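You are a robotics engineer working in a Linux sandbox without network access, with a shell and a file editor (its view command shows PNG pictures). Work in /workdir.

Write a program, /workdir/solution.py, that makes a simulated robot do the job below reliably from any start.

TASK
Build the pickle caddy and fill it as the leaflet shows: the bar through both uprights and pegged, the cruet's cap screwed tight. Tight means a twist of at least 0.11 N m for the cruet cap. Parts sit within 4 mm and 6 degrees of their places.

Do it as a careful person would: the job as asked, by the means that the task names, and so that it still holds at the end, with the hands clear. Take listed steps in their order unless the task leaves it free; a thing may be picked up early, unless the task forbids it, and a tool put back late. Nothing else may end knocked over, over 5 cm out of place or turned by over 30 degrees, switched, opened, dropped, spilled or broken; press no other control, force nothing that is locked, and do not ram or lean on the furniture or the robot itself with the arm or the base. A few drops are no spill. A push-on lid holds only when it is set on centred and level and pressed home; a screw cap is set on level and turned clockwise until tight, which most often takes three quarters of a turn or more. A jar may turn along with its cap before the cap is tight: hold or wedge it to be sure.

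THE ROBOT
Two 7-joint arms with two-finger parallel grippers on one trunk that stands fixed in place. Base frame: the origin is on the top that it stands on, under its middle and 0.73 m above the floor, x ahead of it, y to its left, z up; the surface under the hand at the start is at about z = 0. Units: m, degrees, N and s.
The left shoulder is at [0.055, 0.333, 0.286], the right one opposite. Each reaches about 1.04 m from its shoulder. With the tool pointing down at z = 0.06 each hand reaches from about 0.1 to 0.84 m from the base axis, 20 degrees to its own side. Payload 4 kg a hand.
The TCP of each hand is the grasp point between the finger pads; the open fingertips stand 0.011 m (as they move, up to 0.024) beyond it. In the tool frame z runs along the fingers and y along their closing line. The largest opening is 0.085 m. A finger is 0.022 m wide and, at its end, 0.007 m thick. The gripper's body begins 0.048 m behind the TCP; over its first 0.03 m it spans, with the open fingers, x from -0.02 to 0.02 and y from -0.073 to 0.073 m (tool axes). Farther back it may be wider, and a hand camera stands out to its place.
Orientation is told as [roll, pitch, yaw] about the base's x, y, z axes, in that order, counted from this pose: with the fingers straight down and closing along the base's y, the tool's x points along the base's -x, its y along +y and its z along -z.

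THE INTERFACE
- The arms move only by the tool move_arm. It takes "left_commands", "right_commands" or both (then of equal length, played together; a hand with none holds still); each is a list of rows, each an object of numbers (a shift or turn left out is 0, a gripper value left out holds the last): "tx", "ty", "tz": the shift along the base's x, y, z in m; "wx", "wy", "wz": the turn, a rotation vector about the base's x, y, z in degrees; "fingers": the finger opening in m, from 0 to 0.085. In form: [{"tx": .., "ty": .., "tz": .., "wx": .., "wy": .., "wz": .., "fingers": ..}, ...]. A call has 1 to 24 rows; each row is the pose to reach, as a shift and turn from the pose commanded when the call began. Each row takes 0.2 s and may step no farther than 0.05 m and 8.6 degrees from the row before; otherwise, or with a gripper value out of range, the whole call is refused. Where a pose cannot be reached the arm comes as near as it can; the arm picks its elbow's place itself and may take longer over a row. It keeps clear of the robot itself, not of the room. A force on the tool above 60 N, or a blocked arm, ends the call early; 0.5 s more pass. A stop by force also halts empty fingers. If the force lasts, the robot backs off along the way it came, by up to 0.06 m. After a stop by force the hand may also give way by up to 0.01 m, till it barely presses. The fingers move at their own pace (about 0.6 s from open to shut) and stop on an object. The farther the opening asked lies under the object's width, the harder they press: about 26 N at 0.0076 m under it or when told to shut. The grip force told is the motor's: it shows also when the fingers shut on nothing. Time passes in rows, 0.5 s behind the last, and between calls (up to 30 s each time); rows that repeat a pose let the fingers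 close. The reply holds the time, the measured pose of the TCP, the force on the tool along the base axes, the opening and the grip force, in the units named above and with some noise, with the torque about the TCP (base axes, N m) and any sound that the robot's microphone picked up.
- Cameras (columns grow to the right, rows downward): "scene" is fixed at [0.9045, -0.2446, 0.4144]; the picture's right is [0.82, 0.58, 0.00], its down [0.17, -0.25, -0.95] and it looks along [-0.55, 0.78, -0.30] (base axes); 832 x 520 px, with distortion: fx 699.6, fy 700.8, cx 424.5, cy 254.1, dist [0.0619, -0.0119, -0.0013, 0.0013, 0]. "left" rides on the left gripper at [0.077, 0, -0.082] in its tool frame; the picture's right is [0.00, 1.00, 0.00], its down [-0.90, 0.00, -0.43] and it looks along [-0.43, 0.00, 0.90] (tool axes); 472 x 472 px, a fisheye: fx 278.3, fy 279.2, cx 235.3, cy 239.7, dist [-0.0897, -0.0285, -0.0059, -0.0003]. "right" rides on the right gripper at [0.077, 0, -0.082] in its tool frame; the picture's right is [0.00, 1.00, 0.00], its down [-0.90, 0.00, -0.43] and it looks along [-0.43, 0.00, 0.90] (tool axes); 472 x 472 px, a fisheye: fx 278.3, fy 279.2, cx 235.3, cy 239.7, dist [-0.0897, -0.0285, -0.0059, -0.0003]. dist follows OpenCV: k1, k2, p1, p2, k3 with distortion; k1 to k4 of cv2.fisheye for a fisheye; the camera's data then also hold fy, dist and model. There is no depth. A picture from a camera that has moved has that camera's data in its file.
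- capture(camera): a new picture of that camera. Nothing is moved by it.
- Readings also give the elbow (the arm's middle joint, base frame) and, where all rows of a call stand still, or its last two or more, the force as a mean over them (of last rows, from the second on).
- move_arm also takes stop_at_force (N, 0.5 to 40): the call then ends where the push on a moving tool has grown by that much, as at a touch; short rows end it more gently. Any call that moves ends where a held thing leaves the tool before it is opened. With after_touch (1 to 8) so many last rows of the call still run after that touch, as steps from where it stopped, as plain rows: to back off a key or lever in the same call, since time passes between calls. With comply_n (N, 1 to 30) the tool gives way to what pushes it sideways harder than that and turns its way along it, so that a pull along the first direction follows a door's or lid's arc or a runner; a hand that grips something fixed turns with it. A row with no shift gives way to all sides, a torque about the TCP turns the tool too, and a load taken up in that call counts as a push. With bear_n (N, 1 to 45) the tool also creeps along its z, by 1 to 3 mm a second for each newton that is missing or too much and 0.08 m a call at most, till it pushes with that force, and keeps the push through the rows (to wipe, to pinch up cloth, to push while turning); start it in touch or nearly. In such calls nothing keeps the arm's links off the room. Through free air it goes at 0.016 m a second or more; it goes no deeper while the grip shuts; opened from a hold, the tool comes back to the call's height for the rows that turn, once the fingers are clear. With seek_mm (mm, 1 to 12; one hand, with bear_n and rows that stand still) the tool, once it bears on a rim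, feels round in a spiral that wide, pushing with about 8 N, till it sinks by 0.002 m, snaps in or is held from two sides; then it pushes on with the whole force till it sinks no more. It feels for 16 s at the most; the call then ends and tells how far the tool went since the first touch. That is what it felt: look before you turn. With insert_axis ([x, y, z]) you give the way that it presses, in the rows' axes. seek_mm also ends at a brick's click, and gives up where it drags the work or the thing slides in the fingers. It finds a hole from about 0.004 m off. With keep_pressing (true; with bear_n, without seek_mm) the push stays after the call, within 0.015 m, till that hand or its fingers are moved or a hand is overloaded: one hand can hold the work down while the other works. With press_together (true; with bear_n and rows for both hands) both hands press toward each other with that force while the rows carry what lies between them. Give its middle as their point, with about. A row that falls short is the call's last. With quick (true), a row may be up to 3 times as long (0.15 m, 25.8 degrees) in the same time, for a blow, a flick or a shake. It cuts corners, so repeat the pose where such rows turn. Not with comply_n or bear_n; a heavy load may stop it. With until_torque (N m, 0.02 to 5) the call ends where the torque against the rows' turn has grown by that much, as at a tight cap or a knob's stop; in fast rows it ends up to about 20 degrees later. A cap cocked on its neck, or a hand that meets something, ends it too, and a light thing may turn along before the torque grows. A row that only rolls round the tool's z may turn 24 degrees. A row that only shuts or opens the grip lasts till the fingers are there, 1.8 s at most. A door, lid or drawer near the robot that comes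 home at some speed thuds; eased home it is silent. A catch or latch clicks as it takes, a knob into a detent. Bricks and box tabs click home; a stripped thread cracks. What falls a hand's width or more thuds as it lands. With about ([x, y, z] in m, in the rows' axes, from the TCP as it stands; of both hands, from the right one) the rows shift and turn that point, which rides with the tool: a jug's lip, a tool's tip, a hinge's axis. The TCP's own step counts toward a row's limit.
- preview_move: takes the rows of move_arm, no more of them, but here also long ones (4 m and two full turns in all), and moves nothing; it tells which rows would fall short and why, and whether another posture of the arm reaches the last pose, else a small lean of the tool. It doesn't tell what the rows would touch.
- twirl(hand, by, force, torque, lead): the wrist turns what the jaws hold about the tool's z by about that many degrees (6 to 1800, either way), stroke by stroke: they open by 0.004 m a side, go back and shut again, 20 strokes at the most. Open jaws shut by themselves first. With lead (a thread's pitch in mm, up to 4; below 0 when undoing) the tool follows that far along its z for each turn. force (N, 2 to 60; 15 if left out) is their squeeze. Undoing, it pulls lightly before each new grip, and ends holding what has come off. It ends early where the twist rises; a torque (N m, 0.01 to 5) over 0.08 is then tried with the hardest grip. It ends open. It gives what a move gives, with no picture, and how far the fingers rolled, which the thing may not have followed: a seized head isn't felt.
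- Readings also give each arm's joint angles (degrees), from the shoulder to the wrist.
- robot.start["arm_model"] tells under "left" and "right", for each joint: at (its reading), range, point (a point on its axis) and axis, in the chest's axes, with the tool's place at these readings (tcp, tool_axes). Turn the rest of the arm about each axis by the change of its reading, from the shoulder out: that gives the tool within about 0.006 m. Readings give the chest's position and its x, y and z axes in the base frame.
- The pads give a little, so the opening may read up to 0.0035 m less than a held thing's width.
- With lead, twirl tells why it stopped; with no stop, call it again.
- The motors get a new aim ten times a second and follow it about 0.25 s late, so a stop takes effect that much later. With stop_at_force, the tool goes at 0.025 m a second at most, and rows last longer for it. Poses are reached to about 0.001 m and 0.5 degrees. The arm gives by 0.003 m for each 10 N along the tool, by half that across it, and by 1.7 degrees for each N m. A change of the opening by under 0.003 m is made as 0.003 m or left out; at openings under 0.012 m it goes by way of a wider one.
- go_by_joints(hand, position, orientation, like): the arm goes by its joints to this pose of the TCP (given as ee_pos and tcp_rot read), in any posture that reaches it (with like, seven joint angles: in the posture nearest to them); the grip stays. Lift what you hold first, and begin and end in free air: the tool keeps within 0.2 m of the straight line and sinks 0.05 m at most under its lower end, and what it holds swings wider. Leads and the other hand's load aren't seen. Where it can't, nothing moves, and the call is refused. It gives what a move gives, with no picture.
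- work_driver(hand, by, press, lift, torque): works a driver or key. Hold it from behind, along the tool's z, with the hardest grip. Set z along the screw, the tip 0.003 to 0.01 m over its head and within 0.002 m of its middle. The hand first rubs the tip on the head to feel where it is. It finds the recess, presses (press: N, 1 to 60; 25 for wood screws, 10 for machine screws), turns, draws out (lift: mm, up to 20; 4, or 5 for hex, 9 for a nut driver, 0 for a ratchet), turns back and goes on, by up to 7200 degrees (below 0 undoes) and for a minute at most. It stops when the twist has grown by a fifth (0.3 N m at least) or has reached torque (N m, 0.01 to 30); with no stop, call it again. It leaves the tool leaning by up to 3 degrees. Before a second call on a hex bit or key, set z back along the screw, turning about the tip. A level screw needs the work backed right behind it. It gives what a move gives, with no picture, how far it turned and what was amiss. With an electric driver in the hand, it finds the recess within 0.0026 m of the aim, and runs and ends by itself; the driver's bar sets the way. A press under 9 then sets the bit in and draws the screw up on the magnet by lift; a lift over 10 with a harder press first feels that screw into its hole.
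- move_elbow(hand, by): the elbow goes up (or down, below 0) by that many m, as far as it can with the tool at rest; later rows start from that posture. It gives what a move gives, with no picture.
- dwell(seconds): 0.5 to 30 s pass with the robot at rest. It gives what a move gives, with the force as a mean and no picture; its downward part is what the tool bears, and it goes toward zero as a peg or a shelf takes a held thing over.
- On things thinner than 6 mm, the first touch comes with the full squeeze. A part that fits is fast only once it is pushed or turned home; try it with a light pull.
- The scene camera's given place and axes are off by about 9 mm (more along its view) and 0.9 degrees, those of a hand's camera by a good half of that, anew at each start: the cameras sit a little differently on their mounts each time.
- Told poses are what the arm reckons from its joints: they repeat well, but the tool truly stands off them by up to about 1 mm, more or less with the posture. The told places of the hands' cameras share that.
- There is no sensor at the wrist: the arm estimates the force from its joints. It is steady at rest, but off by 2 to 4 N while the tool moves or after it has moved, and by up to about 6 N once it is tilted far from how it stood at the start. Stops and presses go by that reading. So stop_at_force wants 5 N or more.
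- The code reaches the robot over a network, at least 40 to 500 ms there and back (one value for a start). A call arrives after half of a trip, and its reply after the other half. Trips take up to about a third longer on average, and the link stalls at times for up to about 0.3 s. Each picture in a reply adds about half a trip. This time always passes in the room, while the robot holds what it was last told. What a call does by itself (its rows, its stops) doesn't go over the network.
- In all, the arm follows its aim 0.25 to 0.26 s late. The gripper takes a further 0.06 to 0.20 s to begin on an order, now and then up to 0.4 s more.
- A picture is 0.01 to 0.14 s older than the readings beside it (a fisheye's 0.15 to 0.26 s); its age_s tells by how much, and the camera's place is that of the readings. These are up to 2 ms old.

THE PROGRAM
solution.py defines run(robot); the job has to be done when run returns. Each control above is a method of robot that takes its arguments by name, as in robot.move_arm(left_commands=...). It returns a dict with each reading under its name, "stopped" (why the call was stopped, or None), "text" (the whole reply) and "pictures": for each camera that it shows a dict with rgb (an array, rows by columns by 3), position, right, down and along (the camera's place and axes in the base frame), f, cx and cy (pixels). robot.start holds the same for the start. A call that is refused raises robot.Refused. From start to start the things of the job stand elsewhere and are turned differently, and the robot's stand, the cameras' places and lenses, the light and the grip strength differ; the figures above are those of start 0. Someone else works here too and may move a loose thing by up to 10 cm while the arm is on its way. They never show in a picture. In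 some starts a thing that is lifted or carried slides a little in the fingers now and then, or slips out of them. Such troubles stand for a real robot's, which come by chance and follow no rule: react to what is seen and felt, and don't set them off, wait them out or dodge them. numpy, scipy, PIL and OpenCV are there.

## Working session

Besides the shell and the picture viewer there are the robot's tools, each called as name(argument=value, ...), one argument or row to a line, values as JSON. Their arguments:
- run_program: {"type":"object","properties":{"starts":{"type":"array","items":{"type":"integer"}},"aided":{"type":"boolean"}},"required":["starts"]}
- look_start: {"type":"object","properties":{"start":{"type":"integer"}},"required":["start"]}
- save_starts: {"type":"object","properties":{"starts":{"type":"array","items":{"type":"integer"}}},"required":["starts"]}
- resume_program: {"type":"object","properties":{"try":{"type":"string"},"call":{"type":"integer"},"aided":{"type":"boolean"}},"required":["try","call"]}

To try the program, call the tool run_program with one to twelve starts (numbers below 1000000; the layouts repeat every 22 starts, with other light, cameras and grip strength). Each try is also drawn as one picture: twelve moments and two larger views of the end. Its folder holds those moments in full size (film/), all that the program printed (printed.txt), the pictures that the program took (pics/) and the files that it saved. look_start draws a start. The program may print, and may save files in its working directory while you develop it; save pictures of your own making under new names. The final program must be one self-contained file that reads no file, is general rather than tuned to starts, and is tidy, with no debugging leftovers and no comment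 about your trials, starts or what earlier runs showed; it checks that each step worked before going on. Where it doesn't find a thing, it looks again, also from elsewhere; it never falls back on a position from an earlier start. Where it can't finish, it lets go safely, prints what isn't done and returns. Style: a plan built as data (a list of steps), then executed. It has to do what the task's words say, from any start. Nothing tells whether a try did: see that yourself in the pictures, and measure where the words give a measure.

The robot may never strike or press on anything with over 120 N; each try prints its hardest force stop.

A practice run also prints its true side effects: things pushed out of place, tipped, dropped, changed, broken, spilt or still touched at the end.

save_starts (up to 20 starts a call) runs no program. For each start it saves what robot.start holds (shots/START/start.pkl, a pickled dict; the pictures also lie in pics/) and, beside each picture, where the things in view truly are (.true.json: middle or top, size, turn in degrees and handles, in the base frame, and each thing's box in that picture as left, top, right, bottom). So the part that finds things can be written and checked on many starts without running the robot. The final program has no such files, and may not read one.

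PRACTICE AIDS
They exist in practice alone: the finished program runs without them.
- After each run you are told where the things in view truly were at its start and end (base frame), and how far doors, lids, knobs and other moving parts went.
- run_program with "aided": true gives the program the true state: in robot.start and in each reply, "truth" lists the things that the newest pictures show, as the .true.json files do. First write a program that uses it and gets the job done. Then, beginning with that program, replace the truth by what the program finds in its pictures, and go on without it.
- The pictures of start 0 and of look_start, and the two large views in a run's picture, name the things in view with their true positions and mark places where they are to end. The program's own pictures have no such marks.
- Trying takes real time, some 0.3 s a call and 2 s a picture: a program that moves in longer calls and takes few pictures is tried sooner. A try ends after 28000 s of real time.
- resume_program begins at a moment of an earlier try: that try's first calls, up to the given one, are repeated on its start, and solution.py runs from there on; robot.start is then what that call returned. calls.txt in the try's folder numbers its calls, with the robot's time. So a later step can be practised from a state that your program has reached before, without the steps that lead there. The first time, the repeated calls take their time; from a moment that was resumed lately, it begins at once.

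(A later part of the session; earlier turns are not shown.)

run_program(
  starts=[43,41,56,47,40,58,59,60,61,62,63,64],
  aided=true,
)

```text
start 43: the program ran to its end; ended at 894 s after 593 calls; force stops 0; side effects: none; picture: runs/030_start43/film.png
truly, at the start (base frame, m): caddy base middle [0.39, 0.55, 0.024], turned 90.0 degrees; white pickle crock middle [0.347, 0.347, 0.038], turned 28.0 degrees; blue pickle crock middle [0.541, 0.803, 0.033], turned 151.0 degrees; soy cruet middle [0.474, 0.167, 0.037], turned -154.0 degrees; chilli shaker middle [0.512, 0.894, 0.052], turned -69.0 degrees; caddy upright middle [0.44, 0.35, 0.085], turned 90.0 degrees; locking peg middle [0.47, 0.26, 0.038], turned 90.0 degrees; caddy upright middle [0.44, 0.75, 0.085], turned 90.0 degrees; locking peg middle [0.47, 0.84, 0.038], turned 90.0 degrees; carrying bar middle [0.26, 0.55, 0.02], turned 90.0 degrees; white crock lid middle [0.378, 0.244, 0.025], turned -59.0 degrees; blue crock lid middle [0.288, 0.779, 0.025], turned 32.0 degrees; cruet cap middle [0.225, 0.281, 0.026], turned -48.0 degrees; black board middle [0.37, 0.55, 0.015], turned 90.0 degrees; pickle caddy leaflet middle [0.091, 0.643, 0.133], turned 88.0 degrees; teal t-shirt middle [0.328, -0.19, 0.022], its own corners (two of the hem, then the upper outer ends) [[0.379, -0.167, 0.003], [0.324, -0.196, 0.002], [0.296, -0.128, 0.001], [0.372, -0.305, 0.002]], the middle of its top edge [0.283, -0.225, 0.002], 22% lying open
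truly, at the end (base frame, m): caddy base middle [0.391, 0.55, 0.024], turned 90.0 degrees; white pickle crock middle [0.427, 0.515, 0.044], turned 72.0 degrees; blue pickle crock middle [0.426, 0.587, 0.044], turned 165.0 degrees; soy cruet middle [0.355, 0.514, 0.055], turned 47.0 degrees; chilli shaker middle [0.355, 0.587, 0.058], turned -87.0 degrees; caddy upright middle [0.39, 0.462, 0.091], turned 90.0 degrees; locking peg middle [0.392, 0.649, 0.154], turned 90.0 degrees; caddy upright middle [0.391, 0.639, 0.091], turned 90.0 degrees; locking peg middle [0.39, 0.452, 0.154], turned 90.0 degrees; carrying bar middle [0.39, 0.551, 0.142], turned 90.0 degrees; white crock lid middle [0.427, 0.515, 0.077], turned -37.0 degrees; blue crock lid middle [0.426, 0.586, 0.077], turned -8.0 degrees; cruet cap middle [0.355, 0.514, 0.094], turned -168.0 degrees; black board middle [0.37, 0.55, 0.015], turned 90.0 degrees; teal t-shirt middle [0.328, -0.19, 0.022], its own corners (two of the hem, then the upper outer ends) [[0.379, -0.167, 0.003], [0.324, -0.196, 0.002], [0.296, -0.128, 0.001], [0.372, -0.305, 0.002]], the middle of its top edge [0.283, -0.225, 0.002], 22% lying open; pickle caddy leaflet middle [0.091, 0.643, 0.133], turned 88.0 degrees
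white crock: the fingers did not close on the white crock as they should
the caddy is built and filled

start 41: the program ran to its end; ended at 872 s after 582 calls; force stops 0; side effects: none; picture: runs/030_start41/film.png
truly, at the start (base frame, m): caddy base middle [0.405, 0.65, 0.024], turned 90.0 degrees; white pickle crock middle [0.529, 0.615, 0.038], turned -20.0 degrees; blue pickle crock middle [0.346, 1.032, 0.032], turned 69.0 degrees; soy cruet middle [0.417, 0.22, 0.023], turned 174.0 degrees; chilli shaker middle [0.379, 0.908, 0.052], turned -45.0 degrees; caddy upright middle [0.453, 0.45, 0.085], turned 90.0 degrees; locking peg middle [0.483, 0.359, 0.038], turned 90.0 degrees; caddy upright middle [0.457, 0.85, 0.085], turned 90.0 degrees; locking peg middle [0.487, 0.939, 0.038], turned 90.0 degrees; carrying bar middle [0.257, 0.602, 0.02], turned -100.0 degrees; white crock lid middle [0.344, 0.33, 0.025], turned -32.0 degrees; blue crock lid middle [0.254, 0.942, 0.025], turned 164.0 degrees; cruet cap middle [0.235, 0.339, 0.026], turned 94.0 degrees; pickle caddy leaflet middle [0.092, 0.622, 0.133], turned 91.0 degrees; teal t-shirt middle [0.328, -0.09, 0.022], its own corners (two of the hem, then the upper outer ends) [[0.379, -0.067, 0.003], [0.324, -0.096, 0.002], [0.296, -0.028, 0.001], [0.372, -0.205, 0.002]], the middle of its top edge [0.283, -0.125, 0.002], 22% lying open; black board middle [0.385, 0.65, 0.015], turned 90.0 degrees
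truly, at the end (base frame, m): caddy base middle [0.406, 0.651, 0.024], turned 89.0 degrees; white pickle crock middle [0.44, 0.615, 0.044], turned -23.0 degrees; blue pickle crock middle [0.441, 0.688, 0.044], turned 79.0 degrees; soy cruet middle [0.37, 0.615, 0.055], turned 150.0 degrees; chilli shaker middle [0.371, 0.689, 0.058], turned -80.0 degrees; caddy upright middle [0.405, 0.563, 0.091], turned 89.0 degrees; locking peg middle [0.406, 0.752, 0.154], turned 89.0 degrees; caddy upright middle [0.407, 0.74, 0.091], turned 89.0 degrees; locking peg middle [0.404, 0.554, 0.154], turned 89.0 degrees; carrying bar middle [0.405, 0.653, 0.142], turned -91.0 degrees; white crock lid middle [0.44, 0.615, 0.077], turned -4.0 degrees; blue crock lid middle [0.441, 0.687, 0.077], turned 125.0 degrees; cruet cap middle [0.37, 0.615, 0.094], turned -53.0 degrees; black board middle [0.385, 0.65, 0.015], turned 90.0 degrees; teal t-shirt middle [0.328, -0.09, 0.022], its own corners (two of the hem, then the upper outer ends) [[0.379, -0.067, 0.003], [0.324, -0.096, 0.002], [0.296, -0.028, 0.001], [0.372, -0.205, 0.002]], the middle of its top edge [0.283, -0.125, 0.002], 22% lying open; folded yellow t-shirt middle [0.385, -0.395, 0.031], turned 91.0 degrees
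the caddy is built and filled

start 56: the program ran to its end; ended at 1061 s after 614 calls; force stops 0; side effects: none; picture: runs/030_start56/film.png
truly, at the start (base frame, m): caddy base middle [0.452, 0.703, 0.024], turned -104.0 degrees; white pickle crock middle [0.348, 0.51, 0.038], turned 108.0 degrees; blue pickle crock middle [0.302, 0.821, 0.038], turned -84.0 degrees; soy cruet middle [0.483, 0.213, 0.023], turned 1.0 degrees; chilli shaker middle [0.215, 0.999, 0.052], turned 119.0 degrees; caddy upright middle [0.43, 0.451, 0.085], turned 90.0 degrees; locking peg middle [0.46, 0.361, 0.038], turned 90.0 degrees; caddy upright middle [0.428, 0.851, 0.085], turned 90.0 degrees; locking peg middle [0.458, 0.941, 0.038], turned 90.0 degrees; carrying bar middle [0.249, 0.65, 0.02], turned 90.0 degrees; white crock lid middle [0.324, 0.356, 0.025], turned 0.0 degrees; blue crock lid middle [0.201, 0.926, 0.023], turned 174.0 degrees; cruet cap middle [0.153, 0.344, 0.012], turned -27.0 degrees; pickle caddy leaflet middle [0.095, 0.65, 0.133], turned 90.0 degrees; black board middle [0.359, 0.651, 0.015], turned 90.0 degrees; teal t-shirt middle [0.328, -0.09, 0.022], its own corners (two of the hem, then the upper outer ends) [[0.379, -0.067, 0.003], [0.324, -0.096, 0.002], [0.296, -0.028, 0.001], [0.372, -0.205, 0.002]], the middle of its top edge [0.283, -0.125, 0.002], 22% lying open
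truly, at the end (base frame, m): caddy base middle [0.453, 0.705, 0.024], turned -104.0 degrees; white pickle crock middle [0.428, 0.749, 0.044], turned 140.0 degrees; blue pickle crock middle [0.41, 0.68, 0.044], turned -79.0 degrees; soy cruet middle [0.496, 0.732, 0.055], turned -19.0 degrees; chilli shaker middle [0.48, 0.663, 0.058], turned 64.0 degrees; caddy upright middle [0.432, 0.619, 0.091], turned 76.0 degrees; locking peg middle [0.477, 0.802, 0.154], turned 76.0 degrees; caddy upright middle [0.474, 0.791, 0.091], turned 76.0 degrees; locking peg middle [0.43, 0.61, 0.154], turned 76.0 degrees; carrying bar middle [0.453, 0.706, 0.142], turned 76.0 degrees; white crock lid middle [0.428, 0.749, 0.077], turned 39.0 degrees; blue crock lid middle [0.41, 0.68, 0.077], turned 126.0 degrees; cruet cap middle [0.496, 0.732, 0.094], turned -94.0 degrees; black board middle [0.359, 0.651, 0.015], turned 90.0 degrees; teal t-shirt middle [0.328, -0.09, 0.022], its own corners (two of the hem, then the upper outer ends) [[0.379, -0.067, 0.003], [0.324, -0.096, 0.002], [0.296, -0.028, 0.001], [0.372, -0.205, 0.002]], the middle of its top edge [0.283, -0.125, 0.002], 22% lying open; folded yellow t-shirt middle [0.385, -0.395, 0.031], turned 91.0 degrees
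cap: the cap is no longer where it was
cap: the cap cannot be reached
the caddy is built and filled

start 47: the program ran to its end; ended at 1072 s after 613 calls; force stops 0; side effects: none; picture: runs/030_start47/film.png
truly, at the start (base frame, m): caddy base middle [0.358, 0.597, 0.024], turned 3.0 degrees; white pickle crock middle [0.483, 0.415, 0.035], turned -168.0 degrees; blue pickle crock middle [0.275, 0.785, 0.038], turned 90.0 degrees; soy cruet middle [0.368, 0.216, 0.037], turned 124.0 degrees; chilli shaker middle [0.299, 0.719, 0.052], turned 33.0 degrees; caddy upright middle [0.39, 0.4, 0.085], turned 90.0 degrees; locking peg middle [0.42, 0.31, 0.038], turned 90.0 degrees; caddy upright middle [0.39, 0.8, 0.085], turned 90.0 degrees; locking peg middle [0.42, 0.89, 0.038], turned 90.0 degrees; carrying bar middle [0.21, 0.6, 0.02], turned 90.0 degrees; white crock lid middle [0.233, 0.274, 0.025], turned 94.0 degrees; blue crock lid middle [0.195, 0.84, 0.025], turned 79.0 degrees; cruet cap middle [0.152, 0.353, 0.014], turned 93.0 degrees; pickle caddy leaflet middle [0.045, 0.675, 0.133], turned 90.0 degrees; black board middle [0.32, 0.6, 0.015], turned 90.0 degrees; teal t-shirt middle [0.278, -0.14, 0.022], its own corners (two of the hem, then the upper outer ends) [[0.329, -0.117, 0.003], [0.274, -0.146, 0.002], [0.246, -0.078, 0.001], [0.322, -0.255, 0.002]], the middle of its top edge [0.233, -0.175, 0.002], 22% lying open
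truly, at the end (base frame, m): caddy base middle [0.359, 0.598, 0.024], turned 3.0 degrees; white pickle crock middle [0.325, 0.562, 0.044], turned -138.0 degrees; blue pickle crock middle [0.397, 0.565, 0.044], turned 31.0 degrees; soy cruet middle [0.321, 0.632, 0.055], turned 7.0 degrees; chilli shaker middle [0.394, 0.637, 0.058], turned -19.0 degrees; caddy upright middle [0.448, 0.603, 0.091], turned 3.0 degrees; locking peg middle [0.26, 0.592, 0.154], turned -177.0 degrees; caddy upright middle [0.27, 0.594, 0.091], turned 3.0 degrees; locking peg middle [0.457, 0.604, 0.154], turned -178.0 degrees; carrying bar middle [0.358, 0.598, 0.142], turned -177.0 degrees; white crock lid middle [0.325, 0.562, 0.077], turned -174.0 degrees; blue crock lid middle [0.397, 0.565, 0.077], turned 48.0 degrees; cruet cap middle [0.321, 0.632, 0.094], turned -22.0 degrees; black board middle [0.32, 0.6, 0.015], turned 90.0 degrees; teal t-shirt middle [0.278, -0.14, 0.022], its own corners (two of the hem, then the upper outer ends) [[0.329, -0.117, 0.003], [0.274, -0.146, 0.002], [0.246, -0.078, 0.001], [0.322, -0.255, 0.002]], the middle of its top edge [0.233, -0.175, 0.002], 22% lying open; folded yellow t-shirt middle [0.335, -0.445, 0.031], turned 91.0 degrees
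the caddy is built and filled

start 40: the program ran to its end; ended at 918 s after 586 calls; force stops 0; side effects: none; picture: runs/030_start40/film.png
truly, at the start (base frame, m): caddy base middle [0.407, 0.648, 0.024], turned 94.0 degrees; white pickle crock middle [0.277, 0.479, 0.038], turned 89.0 degrees; blue pickle crock middle [0.27, 0.886, 0.038], turned -127.0 degrees; soy cruet middle [0.244, 0.378, 0.049], turned -3.0 degrees; chilli shaker middle [0.261, 0.811, 0.052], turned 0.0 degrees; caddy upright middle [0.391, 0.462, 0.085], turned 89.0 degrees; locking peg middle [0.42, 0.372, 0.038], turned 89.0 degrees; caddy upright middle [0.398, 0.862, 0.085], turned 89.0 degrees; locking peg middle [0.429, 0.952, 0.038], turned 89.0 degrees; carrying bar middle [0.215, 0.665, 0.02], turned 89.0 degrees; white crock lid middle [0.352, 0.285, 0.02], turned -45.0 degrees; blue crock lid middle [0.195, 0.973, 0.025], turned -178.0 degrees; cruet cap middle [0.155, 0.358, 0.02], turned -38.0 degrees; pickle caddy leaflet middle [0.05, 0.698, 0.133], turned 89.0 degrees; teal t-shirt middle [0.278, -0.09, 0.022], its own corners (two of the hem, then the upper outer ends) [[0.329, -0.067, 0.003], [0.274, -0.096, 0.002], [0.246, -0.028, 0.001], [0.322, -0.205, 0.002]], the middle of its top edge [0.233, -0.125, 0.002], 22% lying open; hand mill leaflet middle [-0.177, 0.87, 0.133], turned 90.0 degrees
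truly, at the end (base frame, m): caddy base middle [0.407, 0.649, 0.024], turned 94.0 degrees; white pickle crock middle [0.445, 0.616, 0.044], turned 93.0 degrees; blue pickle crock middle [0.439, 0.688, 0.044], turned -120.0 degrees; soy cruet middle [0.374, 0.609, 0.055], turned -4.0 degrees; chilli shaker middle [0.369, 0.683, 0.058], turned -17.0 degrees; caddy upright middle [0.401, 0.737, 0.091], turned 94.0 degrees; locking peg middle [0.399, 0.748, 0.154], turned 94.0 degrees; caddy upright middle [0.414, 0.56, 0.091], turned 94.0 degrees; locking peg middle [0.413, 0.551, 0.153], turned 94.0 degrees; carrying bar middle [0.407, 0.649, 0.142], turned 94.0 degrees; white crock lid middle [0.445, 0.616, 0.077], turned 30.0 degrees; blue crock lid middle [0.439, 0.688, 0.077], turned 163.0 degrees; cruet cap middle [0.374, 0.609, 0.094], turned -164.0 degrees; black board middle [0.325, 0.663, 0.015], turned 89.0 degrees; folded yellow t-shirt middle [0.335, -0.395, 0.031], turned 91.0 degrees; teal t-shirt middle [0.278, -0.09, 0.022], its own corners (two of the hem, then the upper outer ends) [[0.329, -0.067, 0.003], [0.274, -0.096, 0.002], [0.246, -0.028, 0.001], [0.322, -0.205, 0.002]], the middle of its top edge [0.233, -0.125, 0.002], 22% lying open
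cruet: the cruet is no longer where it was
the caddy is built and filled

start 58: the program ran to its end; ended at 1066 s after 693 calls; force stops 0; side effects: none; picture: runs/030_start58/film.png
truly, at the start (base frame, m): caddy base middle [0.417, 0.687, 0.024], turned 7.0 degrees; white pickle crock middle [0.363, 0.462, 0.038], turned 167.0 degrees; blue pickle crock middle [0.3, 1.023, 0.034], turned -39.0 degrees; soy cruet middle [0.319, 0.215, 0.023], turned -2.0 degrees; chilli shaker middle [0.321, 0.93, 0.052], turned 4.0 degrees; caddy upright middle [0.448, 0.447, 0.085], turned 90.0 degrees; locking peg middle [0.478, 0.357, 0.038], turned 90.0 degrees; caddy upright middle [0.447, 0.847, 0.085], turned 90.0 degrees; locking peg middle [0.477, 0.937, 0.038], turned 90.0 degrees; carrying bar middle [0.268, 0.647, 0.02], turned 90.0 degrees; white crock lid middle [0.267, 0.36, 0.025], turned -107.0 degrees; blue crock lid middle [0.193, 0.917, 0.013], turned -22.0 degrees; cruet cap middle [0.182, 0.408, 0.014], turned -82.0 degrees; teal t-shirt middle [0.328, -0.09, 0.022], its own corners (two of the hem, then the upper outer ends) [[0.379, -0.067, 0.003], [0.324, -0.096, 0.002], [0.296, -0.028, 0.001], [0.372, -0.205, 0.002]], the middle of its top edge [0.283, -0.125, 0.002], 22% lying open; black board middle [0.378, 0.647, 0.015], turned 90.0 degrees; pickle caddy leaflet middle [0.095, 0.65, 0.133], turned 90.0 degrees
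truly, at the end (base frame, m): caddy base middle [0.418, 0.689, 0.024], turned 7.0 degrees; white pickle crock middle [0.387, 0.65, 0.044], turned 156.0 degrees; blue pickle crock middle [0.459, 0.658, 0.044], turned -84.0 degrees; soy cruet middle [0.377, 0.72, 0.055], turned -102.0 degrees; chilli shaker middle [0.45, 0.729, 0.058], turned -40.0 degrees; caddy upright middle [0.506, 0.7, 0.091], turned 7.0 degrees; locking peg middle [0.321, 0.678, 0.154], turned -174.0 degrees; caddy upright middle [0.33, 0.678, 0.091], turned 7.0 degrees; locking peg middle [0.517, 0.701, 0.154], turned 7.0 degrees; carrying bar middle [0.419, 0.689, 0.142], turned -173.0 degrees; white crock lid middle [0.387, 0.651, 0.077], turned -80.0 degrees; blue crock lid middle [0.459, 0.658, 0.077], turned -59.0 degrees; cruet cap middle [0.377, 0.72, 0.094], turned -135.0 degrees; black board middle [0.378, 0.647, 0.015], turned 90.0 degrees; teal t-shirt middle [0.328, -0.09, 0.022], its own corners (two of the hem, then the upper outer ends) [[0.379, -0.067, 0.003], [0.324, -0.096, 0.002], [0.296, -0.028, 0.001], [0.372, -0.205, 0.002]], the middle of its top edge [0.283, -0.125, 0.002], 22% lying open; folded yellow t-shirt middle [0.385, -0.395, 0.031], turned 91.0 degrees
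the caddy is built and filled

start 59: the program ran to its end; ended at 932 s after 603 calls; force stops 0; side effects: none; picture: runs/030_start59/film.png
truly, at the start (base frame, m): caddy base middle [0.39, 0.65, 0.024], turned 90.0 degrees; white pickle crock middle [0.367, 0.423, 0.038], turned 13.0 degrees; blue pickle crock middle [0.541, 0.632, 0.033], turned -60.0 degrees; soy cruet middle [0.392, 0.228, 0.023], turned -177.0 degrees; chilli shaker middle [0.349, 0.834, 0.052], turned 118.0 degrees; caddy upright middle [0.44, 0.45, 0.085], turned 90.0 degrees; locking peg middle [0.47, 0.36, 0.038], turned 90.0 degrees; caddy upright middle [0.44, 0.85, 0.085], turned 90.0 degrees; locking peg middle [0.47, 0.94, 0.038], turned 90.0 degrees; carrying bar middle [0.242, 0.671, 0.02], turned 93.0 degrees; white crock lid middle [0.489, 0.268, 0.019], turned 11.0 degrees; blue crock lid middle [0.244, 0.97, 0.025], turned -38.0 degrees; cruet cap middle [0.206, 0.353, 0.02], turned 71.0 degrees; pickle caddy leaflet middle [0.102, 0.646, 0.133], turned 90.0 degrees; teal t-shirt middle [0.328, -0.09, 0.022], its own corners (two of the hem, then the upper outer ends) [[0.379, -0.067, 0.003], [0.324, -0.096, 0.002], [0.296, -0.028, 0.001], [0.372, -0.205, 0.002]], the middle of its top edge [0.283, -0.125, 0.002], 22% lying open; black board middle [0.37, 0.65, 0.015], turned 90.0 degrees
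truly, at the end (base frame, m): caddy base middle [0.391, 0.651, 0.024], turned 90.0 degrees; white pickle crock middle [0.426, 0.615, 0.044], turned 38.0 degrees; blue pickle crock middle [0.426, 0.688, 0.044], turned -60.0 degrees; soy cruet middle [0.356, 0.615, 0.055], turned 122.0 degrees; chilli shaker middle [0.355, 0.688, 0.058], turned 107.0 degrees; caddy upright middle [0.391, 0.741, 0.091], turned 90.0 degrees; locking peg middle [0.39, 0.75, 0.154], turned 90.0 degrees; caddy upright middle [0.391, 0.562, 0.091], turned 90.0 degrees; locking peg middle [0.391, 0.553, 0.154], turned 90.0 degrees; carrying bar middle [0.391, 0.652, 0.142], turned 90.0 degrees; white crock lid middle [0.426, 0.615, 0.077], turned 44.0 degrees; blue crock lid middle [0.426, 0.688, 0.077], turned -75.0 degrees; cruet cap middle [0.356, 0.615, 0.094], turned 103.0 degrees; black board middle [0.37, 0.65, 0.015], turned 90.0 degrees; teal t-shirt middle [0.328, -0.09, 0.022], its own corners (two of the hem, then the upper outer ends) [[0.379, -0.067, 0.003], [0.324, -0.096, 0.002], [0.296, -0.028, 0.001], [0.372, -0.205, 0.002]], the middle of its top edge [0.283, -0.125, 0.002], 22% lying open; folded yellow t-shirt middle [0.385, -0.395, 0.031], turned 91.0 degrees
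the caddy is built and filled

start 60: the program ran to its end; ended at 938 s after 617 calls; force stops 0; side effects: none; picture: runs/030_start60/film.png
truly, at the start (base frame, m): caddy base middle [0.391, 0.623, 0.024], turned 179.0 degrees; white pickle crock middle [0.363, 0.445, 0.038], turned 163.0 degrees; blue pickle crock middle [0.332, 0.833, 0.038], turned 89.0 degrees; soy cruet middle [0.497, 0.297, 0.049], turned -131.0 degrees; chilli shaker middle [0.462, 0.89, 0.052], turned -164.0 degrees; caddy upright middle [0.438, 0.445, 0.085], turned 89.0 degrees; locking peg middle [0.466, 0.354, 0.038], turned 89.0 degrees; caddy upright middle [0.447, 0.845, 0.085], turned 89.0 degrees; locking peg middle [0.479, 0.934, 0.038], turned 89.0 degrees; carrying bar middle [0.263, 0.649, 0.02], turned 89.0 degrees; white crock lid middle [0.402, 0.337, 0.025], turned 171.0 degrees; blue crock lid middle [0.236, 0.947, 0.025], turned -39.0 degrees; cruet cap middle [0.219, 0.377, 0.026], turned 110.0 degrees; pickle caddy leaflet middle [0.097, 0.628, 0.133], turned 91.0 degrees; teal t-shirt middle [0.328, -0.09, 0.022], its own corners (two of the hem, then the upper outer ends) [[0.379, -0.067, 0.003], [0.324, -0.096, 0.002], [0.296, -0.028, 0.001], [0.372, -0.205, 0.002]], the middle of its top edge [0.283, -0.125, 0.002], 22% lying open; black board middle [0.373, 0.647, 0.015], turned 89.0 degrees
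truly, at the end (base frame, m): caddy base middle [0.393, 0.624, 0.024], turned 179.0 degrees; white pickle crock middle [0.43, 0.658, 0.044], turned 157.0 degrees; blue pickle crock middle [0.358, 0.66, 0.044], turned 63.0 degrees; soy cruet middle [0.427, 0.587, 0.055], turned 153.0 degrees; chilli shaker middle [0.357, 0.589, 0.058], turned 167.0 degrees; caddy upright middle [0.303, 0.626, 0.091], turned -1.0 degrees; locking peg middle [0.292, 0.627, 0.154], turned 179.0 degrees; caddy upright middle [0.481, 0.622, 0.091], turned -1.0 degrees; locking peg middle [0.49, 0.622, 0.154], turned -2.0 degrees; carrying bar middle [0.391, 0.624, 0.142], turned 179.0 degrees; white crock lid middle [0.43, 0.659, 0.077], turned -169.0 degrees; blue crock lid middle [0.357, 0.66, 0.077], turned -53.0 degrees; cruet cap middle [0.427, 0.587, 0.094], turned 10.0 degrees; black board middle [0.373, 0.647, 0.015], turned 89.0 degrees; teal t-shirt middle [0.328, -0.09, 0.022], its own corners (two of the hem, then the upper outer ends) [[0.379, -0.067, 0.003], [0.324, -0.096, 0.002], [0.296, -0.028, 0.001], [0.372, -0.205, 0.002]], the middle of its top edge [0.283, -0.125, 0.002], 22% lying open; folded yellow t-shirt middle [0.385, -0.395, 0.031], turned 91.0 degrees
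cruet: the cruet slipped out of the fingers
the caddy is built and filled

start 61: the program ran to its end; ended at 1147 s after 699 calls; force stops 0; side effects: none; picture: runs/030_start61/film.png
truly, at the start (base frame, m): caddy base middle [0.421, 0.609, 0.024], turned -111.0 degrees; white pickle crock middle [0.543, 0.427, 0.032], turned -115.0 degrees; blue pickle crock middle [0.512, 0.855, 0.038], turned 3.0 degrees; soy cruet middle [0.464, 0.233, 0.023], turned 0.0 degrees; chilli shaker middle [0.305, 0.872, 0.052], turned -175.0 degrees; caddy upright middle [0.44, 0.45, 0.085], turned 90.0 degrees; locking peg middle [0.47, 0.36, 0.038], turned 90.0 degrees; caddy upright middle [0.44, 0.85, 0.085], turned 90.0 degrees; locking peg middle [0.47, 0.94, 0.038], turned 90.0 degrees; carrying bar middle [0.26, 0.65, 0.02], turned 90.0 degrees; white crock lid middle [0.336, 0.268, 0.019], turned -175.0 degrees; blue crock lid middle [0.194, 0.935, 0.016], turned 143.0 degrees; cruet cap middle [0.178, 0.366, 0.014], turned -30.0 degrees; pickle caddy leaflet middle [0.093, 0.66, 0.133], turned 91.0 degrees; black board middle [0.37, 0.65, 0.015], turned 90.0 degrees; teal t-shirt middle [0.328, -0.09, 0.022], its own corners (two of the hem, then the upper outer ends) [[0.379, -0.067, 0.003], [0.324, -0.096, 0.002], [0.296, -0.028, 0.001], [0.372, -0.205, 0.002]], the middle of its top edge [0.283, -0.125, 0.002], 22% lying open
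truly, at the end (base frame, m): caddy base middle [0.423, 0.611, 0.024], turned -111.0 degrees; white pickle crock middle [0.404, 0.658, 0.044], turned -77.0 degrees; blue pickle crock middle [0.378, 0.591, 0.044], turned -89.0 degrees; soy cruet middle [0.469, 0.632, 0.055], turned -65.0 degrees; chilli shaker middle [0.445, 0.565, 0.058], turned 146.0 degrees; caddy upright middle [0.392, 0.529, 0.091], turned 69.0 degrees; locking peg middle [0.459, 0.705, 0.154], turned 69.0 degrees; caddy upright middle [0.454, 0.694, 0.091], turned 69.0 degrees; locking peg middle [0.39, 0.52, 0.154], turned 69.0 degrees; carrying bar middle [0.424, 0.612, 0.142], turned 70.0 degrees; white crock lid middle [0.404, 0.658, 0.077], turned -98.0 degrees; blue crock lid middle [0.378, 0.591, 0.077], turned 129.0 degrees; cruet cap middle [0.469, 0.632, 0.094], turned 166.0 degrees; black board middle [0.37, 0.65, 0.015], turned 90.0 degrees; teal t-shirt middle [0.328, -0.09, 0.022], its own corners (two of the hem, then the upper outer ends) [[0.379, -0.067, 0.003], [0.324, -0.096, 0.002], [0.296, -0.028, 0.001], [0.372, -0.205, 0.002]], the middle of its top edge [0.283, -0.125, 0.002], 22% lying open; folded yellow t-shirt middle [0.385, -0.395, 0.031], turned 91.0 degrees
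cap: the fingers did not close on the cap as they should
cap: the cap slipped out of the fingers
cap: there is no free way for the hand
the caddy is built and filled

start 62: the program ran to its end; ended at 1344 s after 880 calls; force stops 0; side effects: none; picture: runs/030_start62/film.png
truly, at the start (base frame, m): caddy base middle [0.408, 0.648, 0.024], turned 94.0 degrees; white pickle crock middle [0.277, 0.479, 0.038], turned 89.0 degrees; blue pickle crock middle [0.27, 0.886, 0.038], turned -127.0 degrees; soy cruet middle [0.244, 0.377, 0.049], turned -3.0 degrees; chilli shaker middle [0.261, 0.811, 0.052], turned 0.0 degrees; caddy upright middle [0.392, 0.462, 0.085], turned 89.0 degrees; locking peg middle [0.42, 0.372, 0.038], turned 89.0 degrees; caddy upright middle [0.398, 0.862, 0.085], turned 89.0 degrees; locking peg middle [0.43, 0.952, 0.038], turned 89.0 degrees; carrying bar middle [0.215, 0.665, 0.02], turned 89.0 degrees; white crock lid middle [0.353, 0.285, 0.02], turned -45.0 degrees; blue crock lid middle [0.195, 0.973, 0.025], turned -178.0 degrees; cruet cap middle [0.155, 0.358, 0.02], turned -38.0 degrees; pickle caddy leaflet middle [0.05, 0.698, 0.133], turned 89.0 degrees; teal t-shirt middle [0.278, -0.09, 0.022], its own corners (two of the hem, then the upper outer ends) [[0.329, -0.067, 0.003], [0.274, -0.096, 0.002], [0.246, -0.028, 0.001], [0.322, -0.205, 0.002]], the middle of its top edge [0.233, -0.125, 0.002], 22% lying open; hand mill leaflet middle [-0.177, 0.87, 0.133], turned 90.0 degrees
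truly, at the end (base frame, m): caddy base middle [0.407, 0.652, 0.024], turned 94.0 degrees; white pickle crock middle [0.445, 0.618, 0.044], turned 97.0 degrees; blue pickle crock middle [0.44, 0.691, 0.044], turned -119.0 degrees; soy cruet middle [0.374, 0.613, 0.055], turned -129.0 degrees; chilli shaker middle [0.37, 0.686, 0.058], turned -8.0 degrees; caddy upright middle [0.401, 0.741, 0.091], turned 94.0 degrees; locking peg middle [0.42, 0.372, 0.038], turned 89.0 degrees; caddy upright middle [0.413, 0.566, 0.091], turned 94.0 degrees; locking peg middle [0.43, 0.951, 0.038], turned 89.0 degrees; carrying bar middle [0.408, 0.634, 0.142], turned 94.0 degrees; white crock lid middle [0.445, 0.618, 0.077], turned 27.0 degrees; blue crock lid middle [0.44, 0.691, 0.077], turned 147.0 degrees; folded yellow t-shirt middle [0.335, -0.395, 0.031], turned 91.0 degrees; teal t-shirt middle [0.278, -0.09, 0.022], its own corners (two of the hem, then the upper outer ends) [[0.329, -0.067, 0.003], [0.274, -0.096, 0.002], [0.246, -0.028, 0.001], [0.322, -0.205, 0.002]], the middle of its top edge [0.233, -0.125, 0.002], 22% lying open; folded yellow t-shirt middle [0.325, -0.399, 0.01], turned 89.0 degrees; black board middle [0.325, 0.663, 0.015], turned 89.0 degrees
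peg 1: the peg 1 did not go into its seat
peg 1: the peg 1 did not go into its seat
peg 1: the peg 1 did not go into its seat
peg 1: the peg 1 did not go into its seat
peg 1: the peg 1 did not go into its seat
not done: peg 1, peg 2

start 63: the program ran to its end; ended at 1010 s after 609 calls; force stops 0; side effects: none; picture: runs/030_start63/film.png
truly, at the start (base frame, m): caddy base middle [0.405, 0.65, 0.024], turned 90.0 degrees; white pickle crock middle [0.529, 0.615, 0.038], turned -20.0 degrees; blue pickle crock middle [0.346, 1.032, 0.032], turned 69.0 degrees; soy cruet middle [0.418, 0.22, 0.023], turned 174.0 degrees; chilli shaker middle [0.379, 0.908, 0.052], turned -45.0 degrees; caddy upright middle [0.454, 0.449, 0.085], turned 90.0 degrees; locking peg middle [0.483, 0.359, 0.038], turned 90.0 degrees; caddy upright middle [0.457, 0.849, 0.085], turned 90.0 degrees; locking peg middle [0.487, 0.939, 0.038], turned 90.0 degrees; carrying bar middle [0.257, 0.602, 0.02], turned -100.0 degrees; white crock lid middle [0.344, 0.33, 0.025], turned -32.0 degrees; blue crock lid middle [0.254, 0.942, 0.025], turned 164.0 degrees; cruet cap middle [0.235, 0.339, 0.026], turned 94.0 degrees; teal t-shirt middle [0.328, -0.09, 0.022], its own corners (two of the hem, then the upper outer ends) [[0.379, -0.067, 0.003], [0.324, -0.096, 0.002], [0.296, -0.028, 0.001], [0.372, -0.205, 0.002]], the middle of its top edge [0.283, -0.125, 0.002], 22% lying open; black board middle [0.385, 0.65, 0.015], turned 90.0 degrees; pickle caddy leaflet middle [0.092, 0.622, 0.133], turned 91.0 degrees
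truly, at the end (base frame, m): caddy base middle [0.406, 0.652, 0.024], turned 89.0 degrees; white pickle crock middle [0.441, 0.617, 0.044], turned -22.0 degrees; blue pickle crock middle [0.442, 0.689, 0.044], turned 93.0 degrees; soy cruet middle [0.369, 0.617, 0.055], turned 94.0 degrees; chilli shaker middle [0.371, 0.69, 0.058], turned -79.0 degrees; caddy upright middle [0.404, 0.563, 0.091], turned 89.0 degrees; locking peg middle [0.407, 0.75, 0.154], turned 89.0 degrees; caddy upright middle [0.407, 0.741, 0.091], turned 89.0 degrees; locking peg middle [0.405, 0.553, 0.154], turned 89.0 degrees; carrying bar middle [0.406, 0.652, 0.142], turned -91.0 degrees; white crock lid middle [0.441, 0.617, 0.077], turned 8.0 degrees; blue crock lid middle [0.442, 0.689, 0.077], turned 175.0 degrees; cruet cap middle [0.369, 0.617, 0.094], turned -82.0 degrees; black board middle [0.385, 0.65, 0.015], turned 90.0 degrees; teal t-shirt middle [0.328, -0.09, 0.022], its own corners (two of the hem, then the upper outer ends) [[0.379, -0.067, 0.003], [0.324, -0.096, 0.002], [0.296, -0.028, 0.001], [0.372, -0.205, 0.002]], the middle of its top edge [0.283, -0.125, 0.002], 22% lying open; folded yellow t-shirt middle [0.385, -0.395, 0.031], turned 91.0 degrees
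the caddy is built and filled

start 64: the program ran to its end; ended at 1079 s after 676 calls; force stops 0; side effects: none; picture: runs/030_start64/film.png
truly, at the start (base frame, m): caddy base middle [0.39, 0.65, 0.024], turned 90.0 degrees; white pickle crock middle [0.515, 0.585, 0.038], turned -105.0 degrees; blue pickle crock middle [0.452, 1.022, 0.035], turned -66.0 degrees; soy cruet middle [0.36, 0.328, 0.049], turned -22.0 degrees; chilli shaker middle [0.42, 0.899, 0.052], turned -35.0 degrees; caddy upright middle [0.44, 0.45, 0.085], turned 90.0 degrees; locking peg middle [0.47, 0.36, 0.038], turned 90.0 degrees; caddy upright middle [0.44, 0.85, 0.085], turned 90.0 degrees; locking peg middle [0.47, 0.94, 0.038], turned 90.0 degrees; carrying bar middle [0.266, 0.605, 0.02], turned -86.0 degrees; white crock lid middle [0.495, 0.273, 0.02], turned 0.0 degrees; blue crock lid middle [0.226, 0.939, 0.025], turned 133.0 degrees; cruet cap middle [0.178, 0.372, 0.014], turned 101.0 degrees; teal t-shirt middle [0.328, -0.09, 0.022], its own corners (two of the hem, then the upper outer ends) [[0.379, -0.067, 0.003], [0.324, -0.096, 0.002], [0.296, -0.028, 0.001], [0.372, -0.205, 0.002]], the middle of its top edge [0.283, -0.125, 0.002], 22% lying open; black board middle [0.37, 0.65, 0.015], turned 90.0 degrees; pickle caddy leaflet middle [0.089, 0.632, 0.133], turned 92.0 degrees
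truly, at the end (base frame, m): caddy base middle [0.39, 0.651, 0.024], turned 90.0 degrees; white pickle crock middle [0.426, 0.616, 0.044], turned -82.0 degrees; blue pickle crock middle [0.426, 0.688, 0.044], turned -64.0 degrees; soy cruet middle [0.355, 0.615, 0.055], turned -179.0 degrees; chilli shaker middle [0.355, 0.688, 0.058], turned -46.0 degrees; caddy upright middle [0.391, 0.74, 0.091], turned 90.0 degrees; locking peg middle [0.39, 0.751, 0.154], turned 90.0 degrees; caddy upright middle [0.39, 0.562, 0.091], turned 90.0 degrees; locking peg middle [0.39, 0.553, 0.154], turned 90.0 degrees; carrying bar middle [0.39, 0.652, 0.142], turned -90.0 degrees; white crock lid middle [0.426, 0.615, 0.077], turned 56.0 degrees; blue crock lid middle [0.426, 0.689, 0.077], turned 110.0 degrees; cruet cap middle [0.355, 0.615, 0.094], turned -110.0 degrees; black board middle [0.37, 0.65, 0.015], turned 90.0 degrees; teal t-shirt middle [0.328, -0.09, 0.022], its own corners (two of the hem, then the upper outer ends) [[0.379, -0.067, 0.003], [0.324, -0.096, 0.002], [0.296, -0.028, 0.001], [0.372, -0.205, 0.002]], the middle of its top edge [0.283, -0.125, 0.002], 22% lying open; folded yellow t-shirt middle [0.385, -0.395, 0.031], turned 91.0 degrees
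cruet: the cruet slipped out of the fingers
the caddy is built and filled
```

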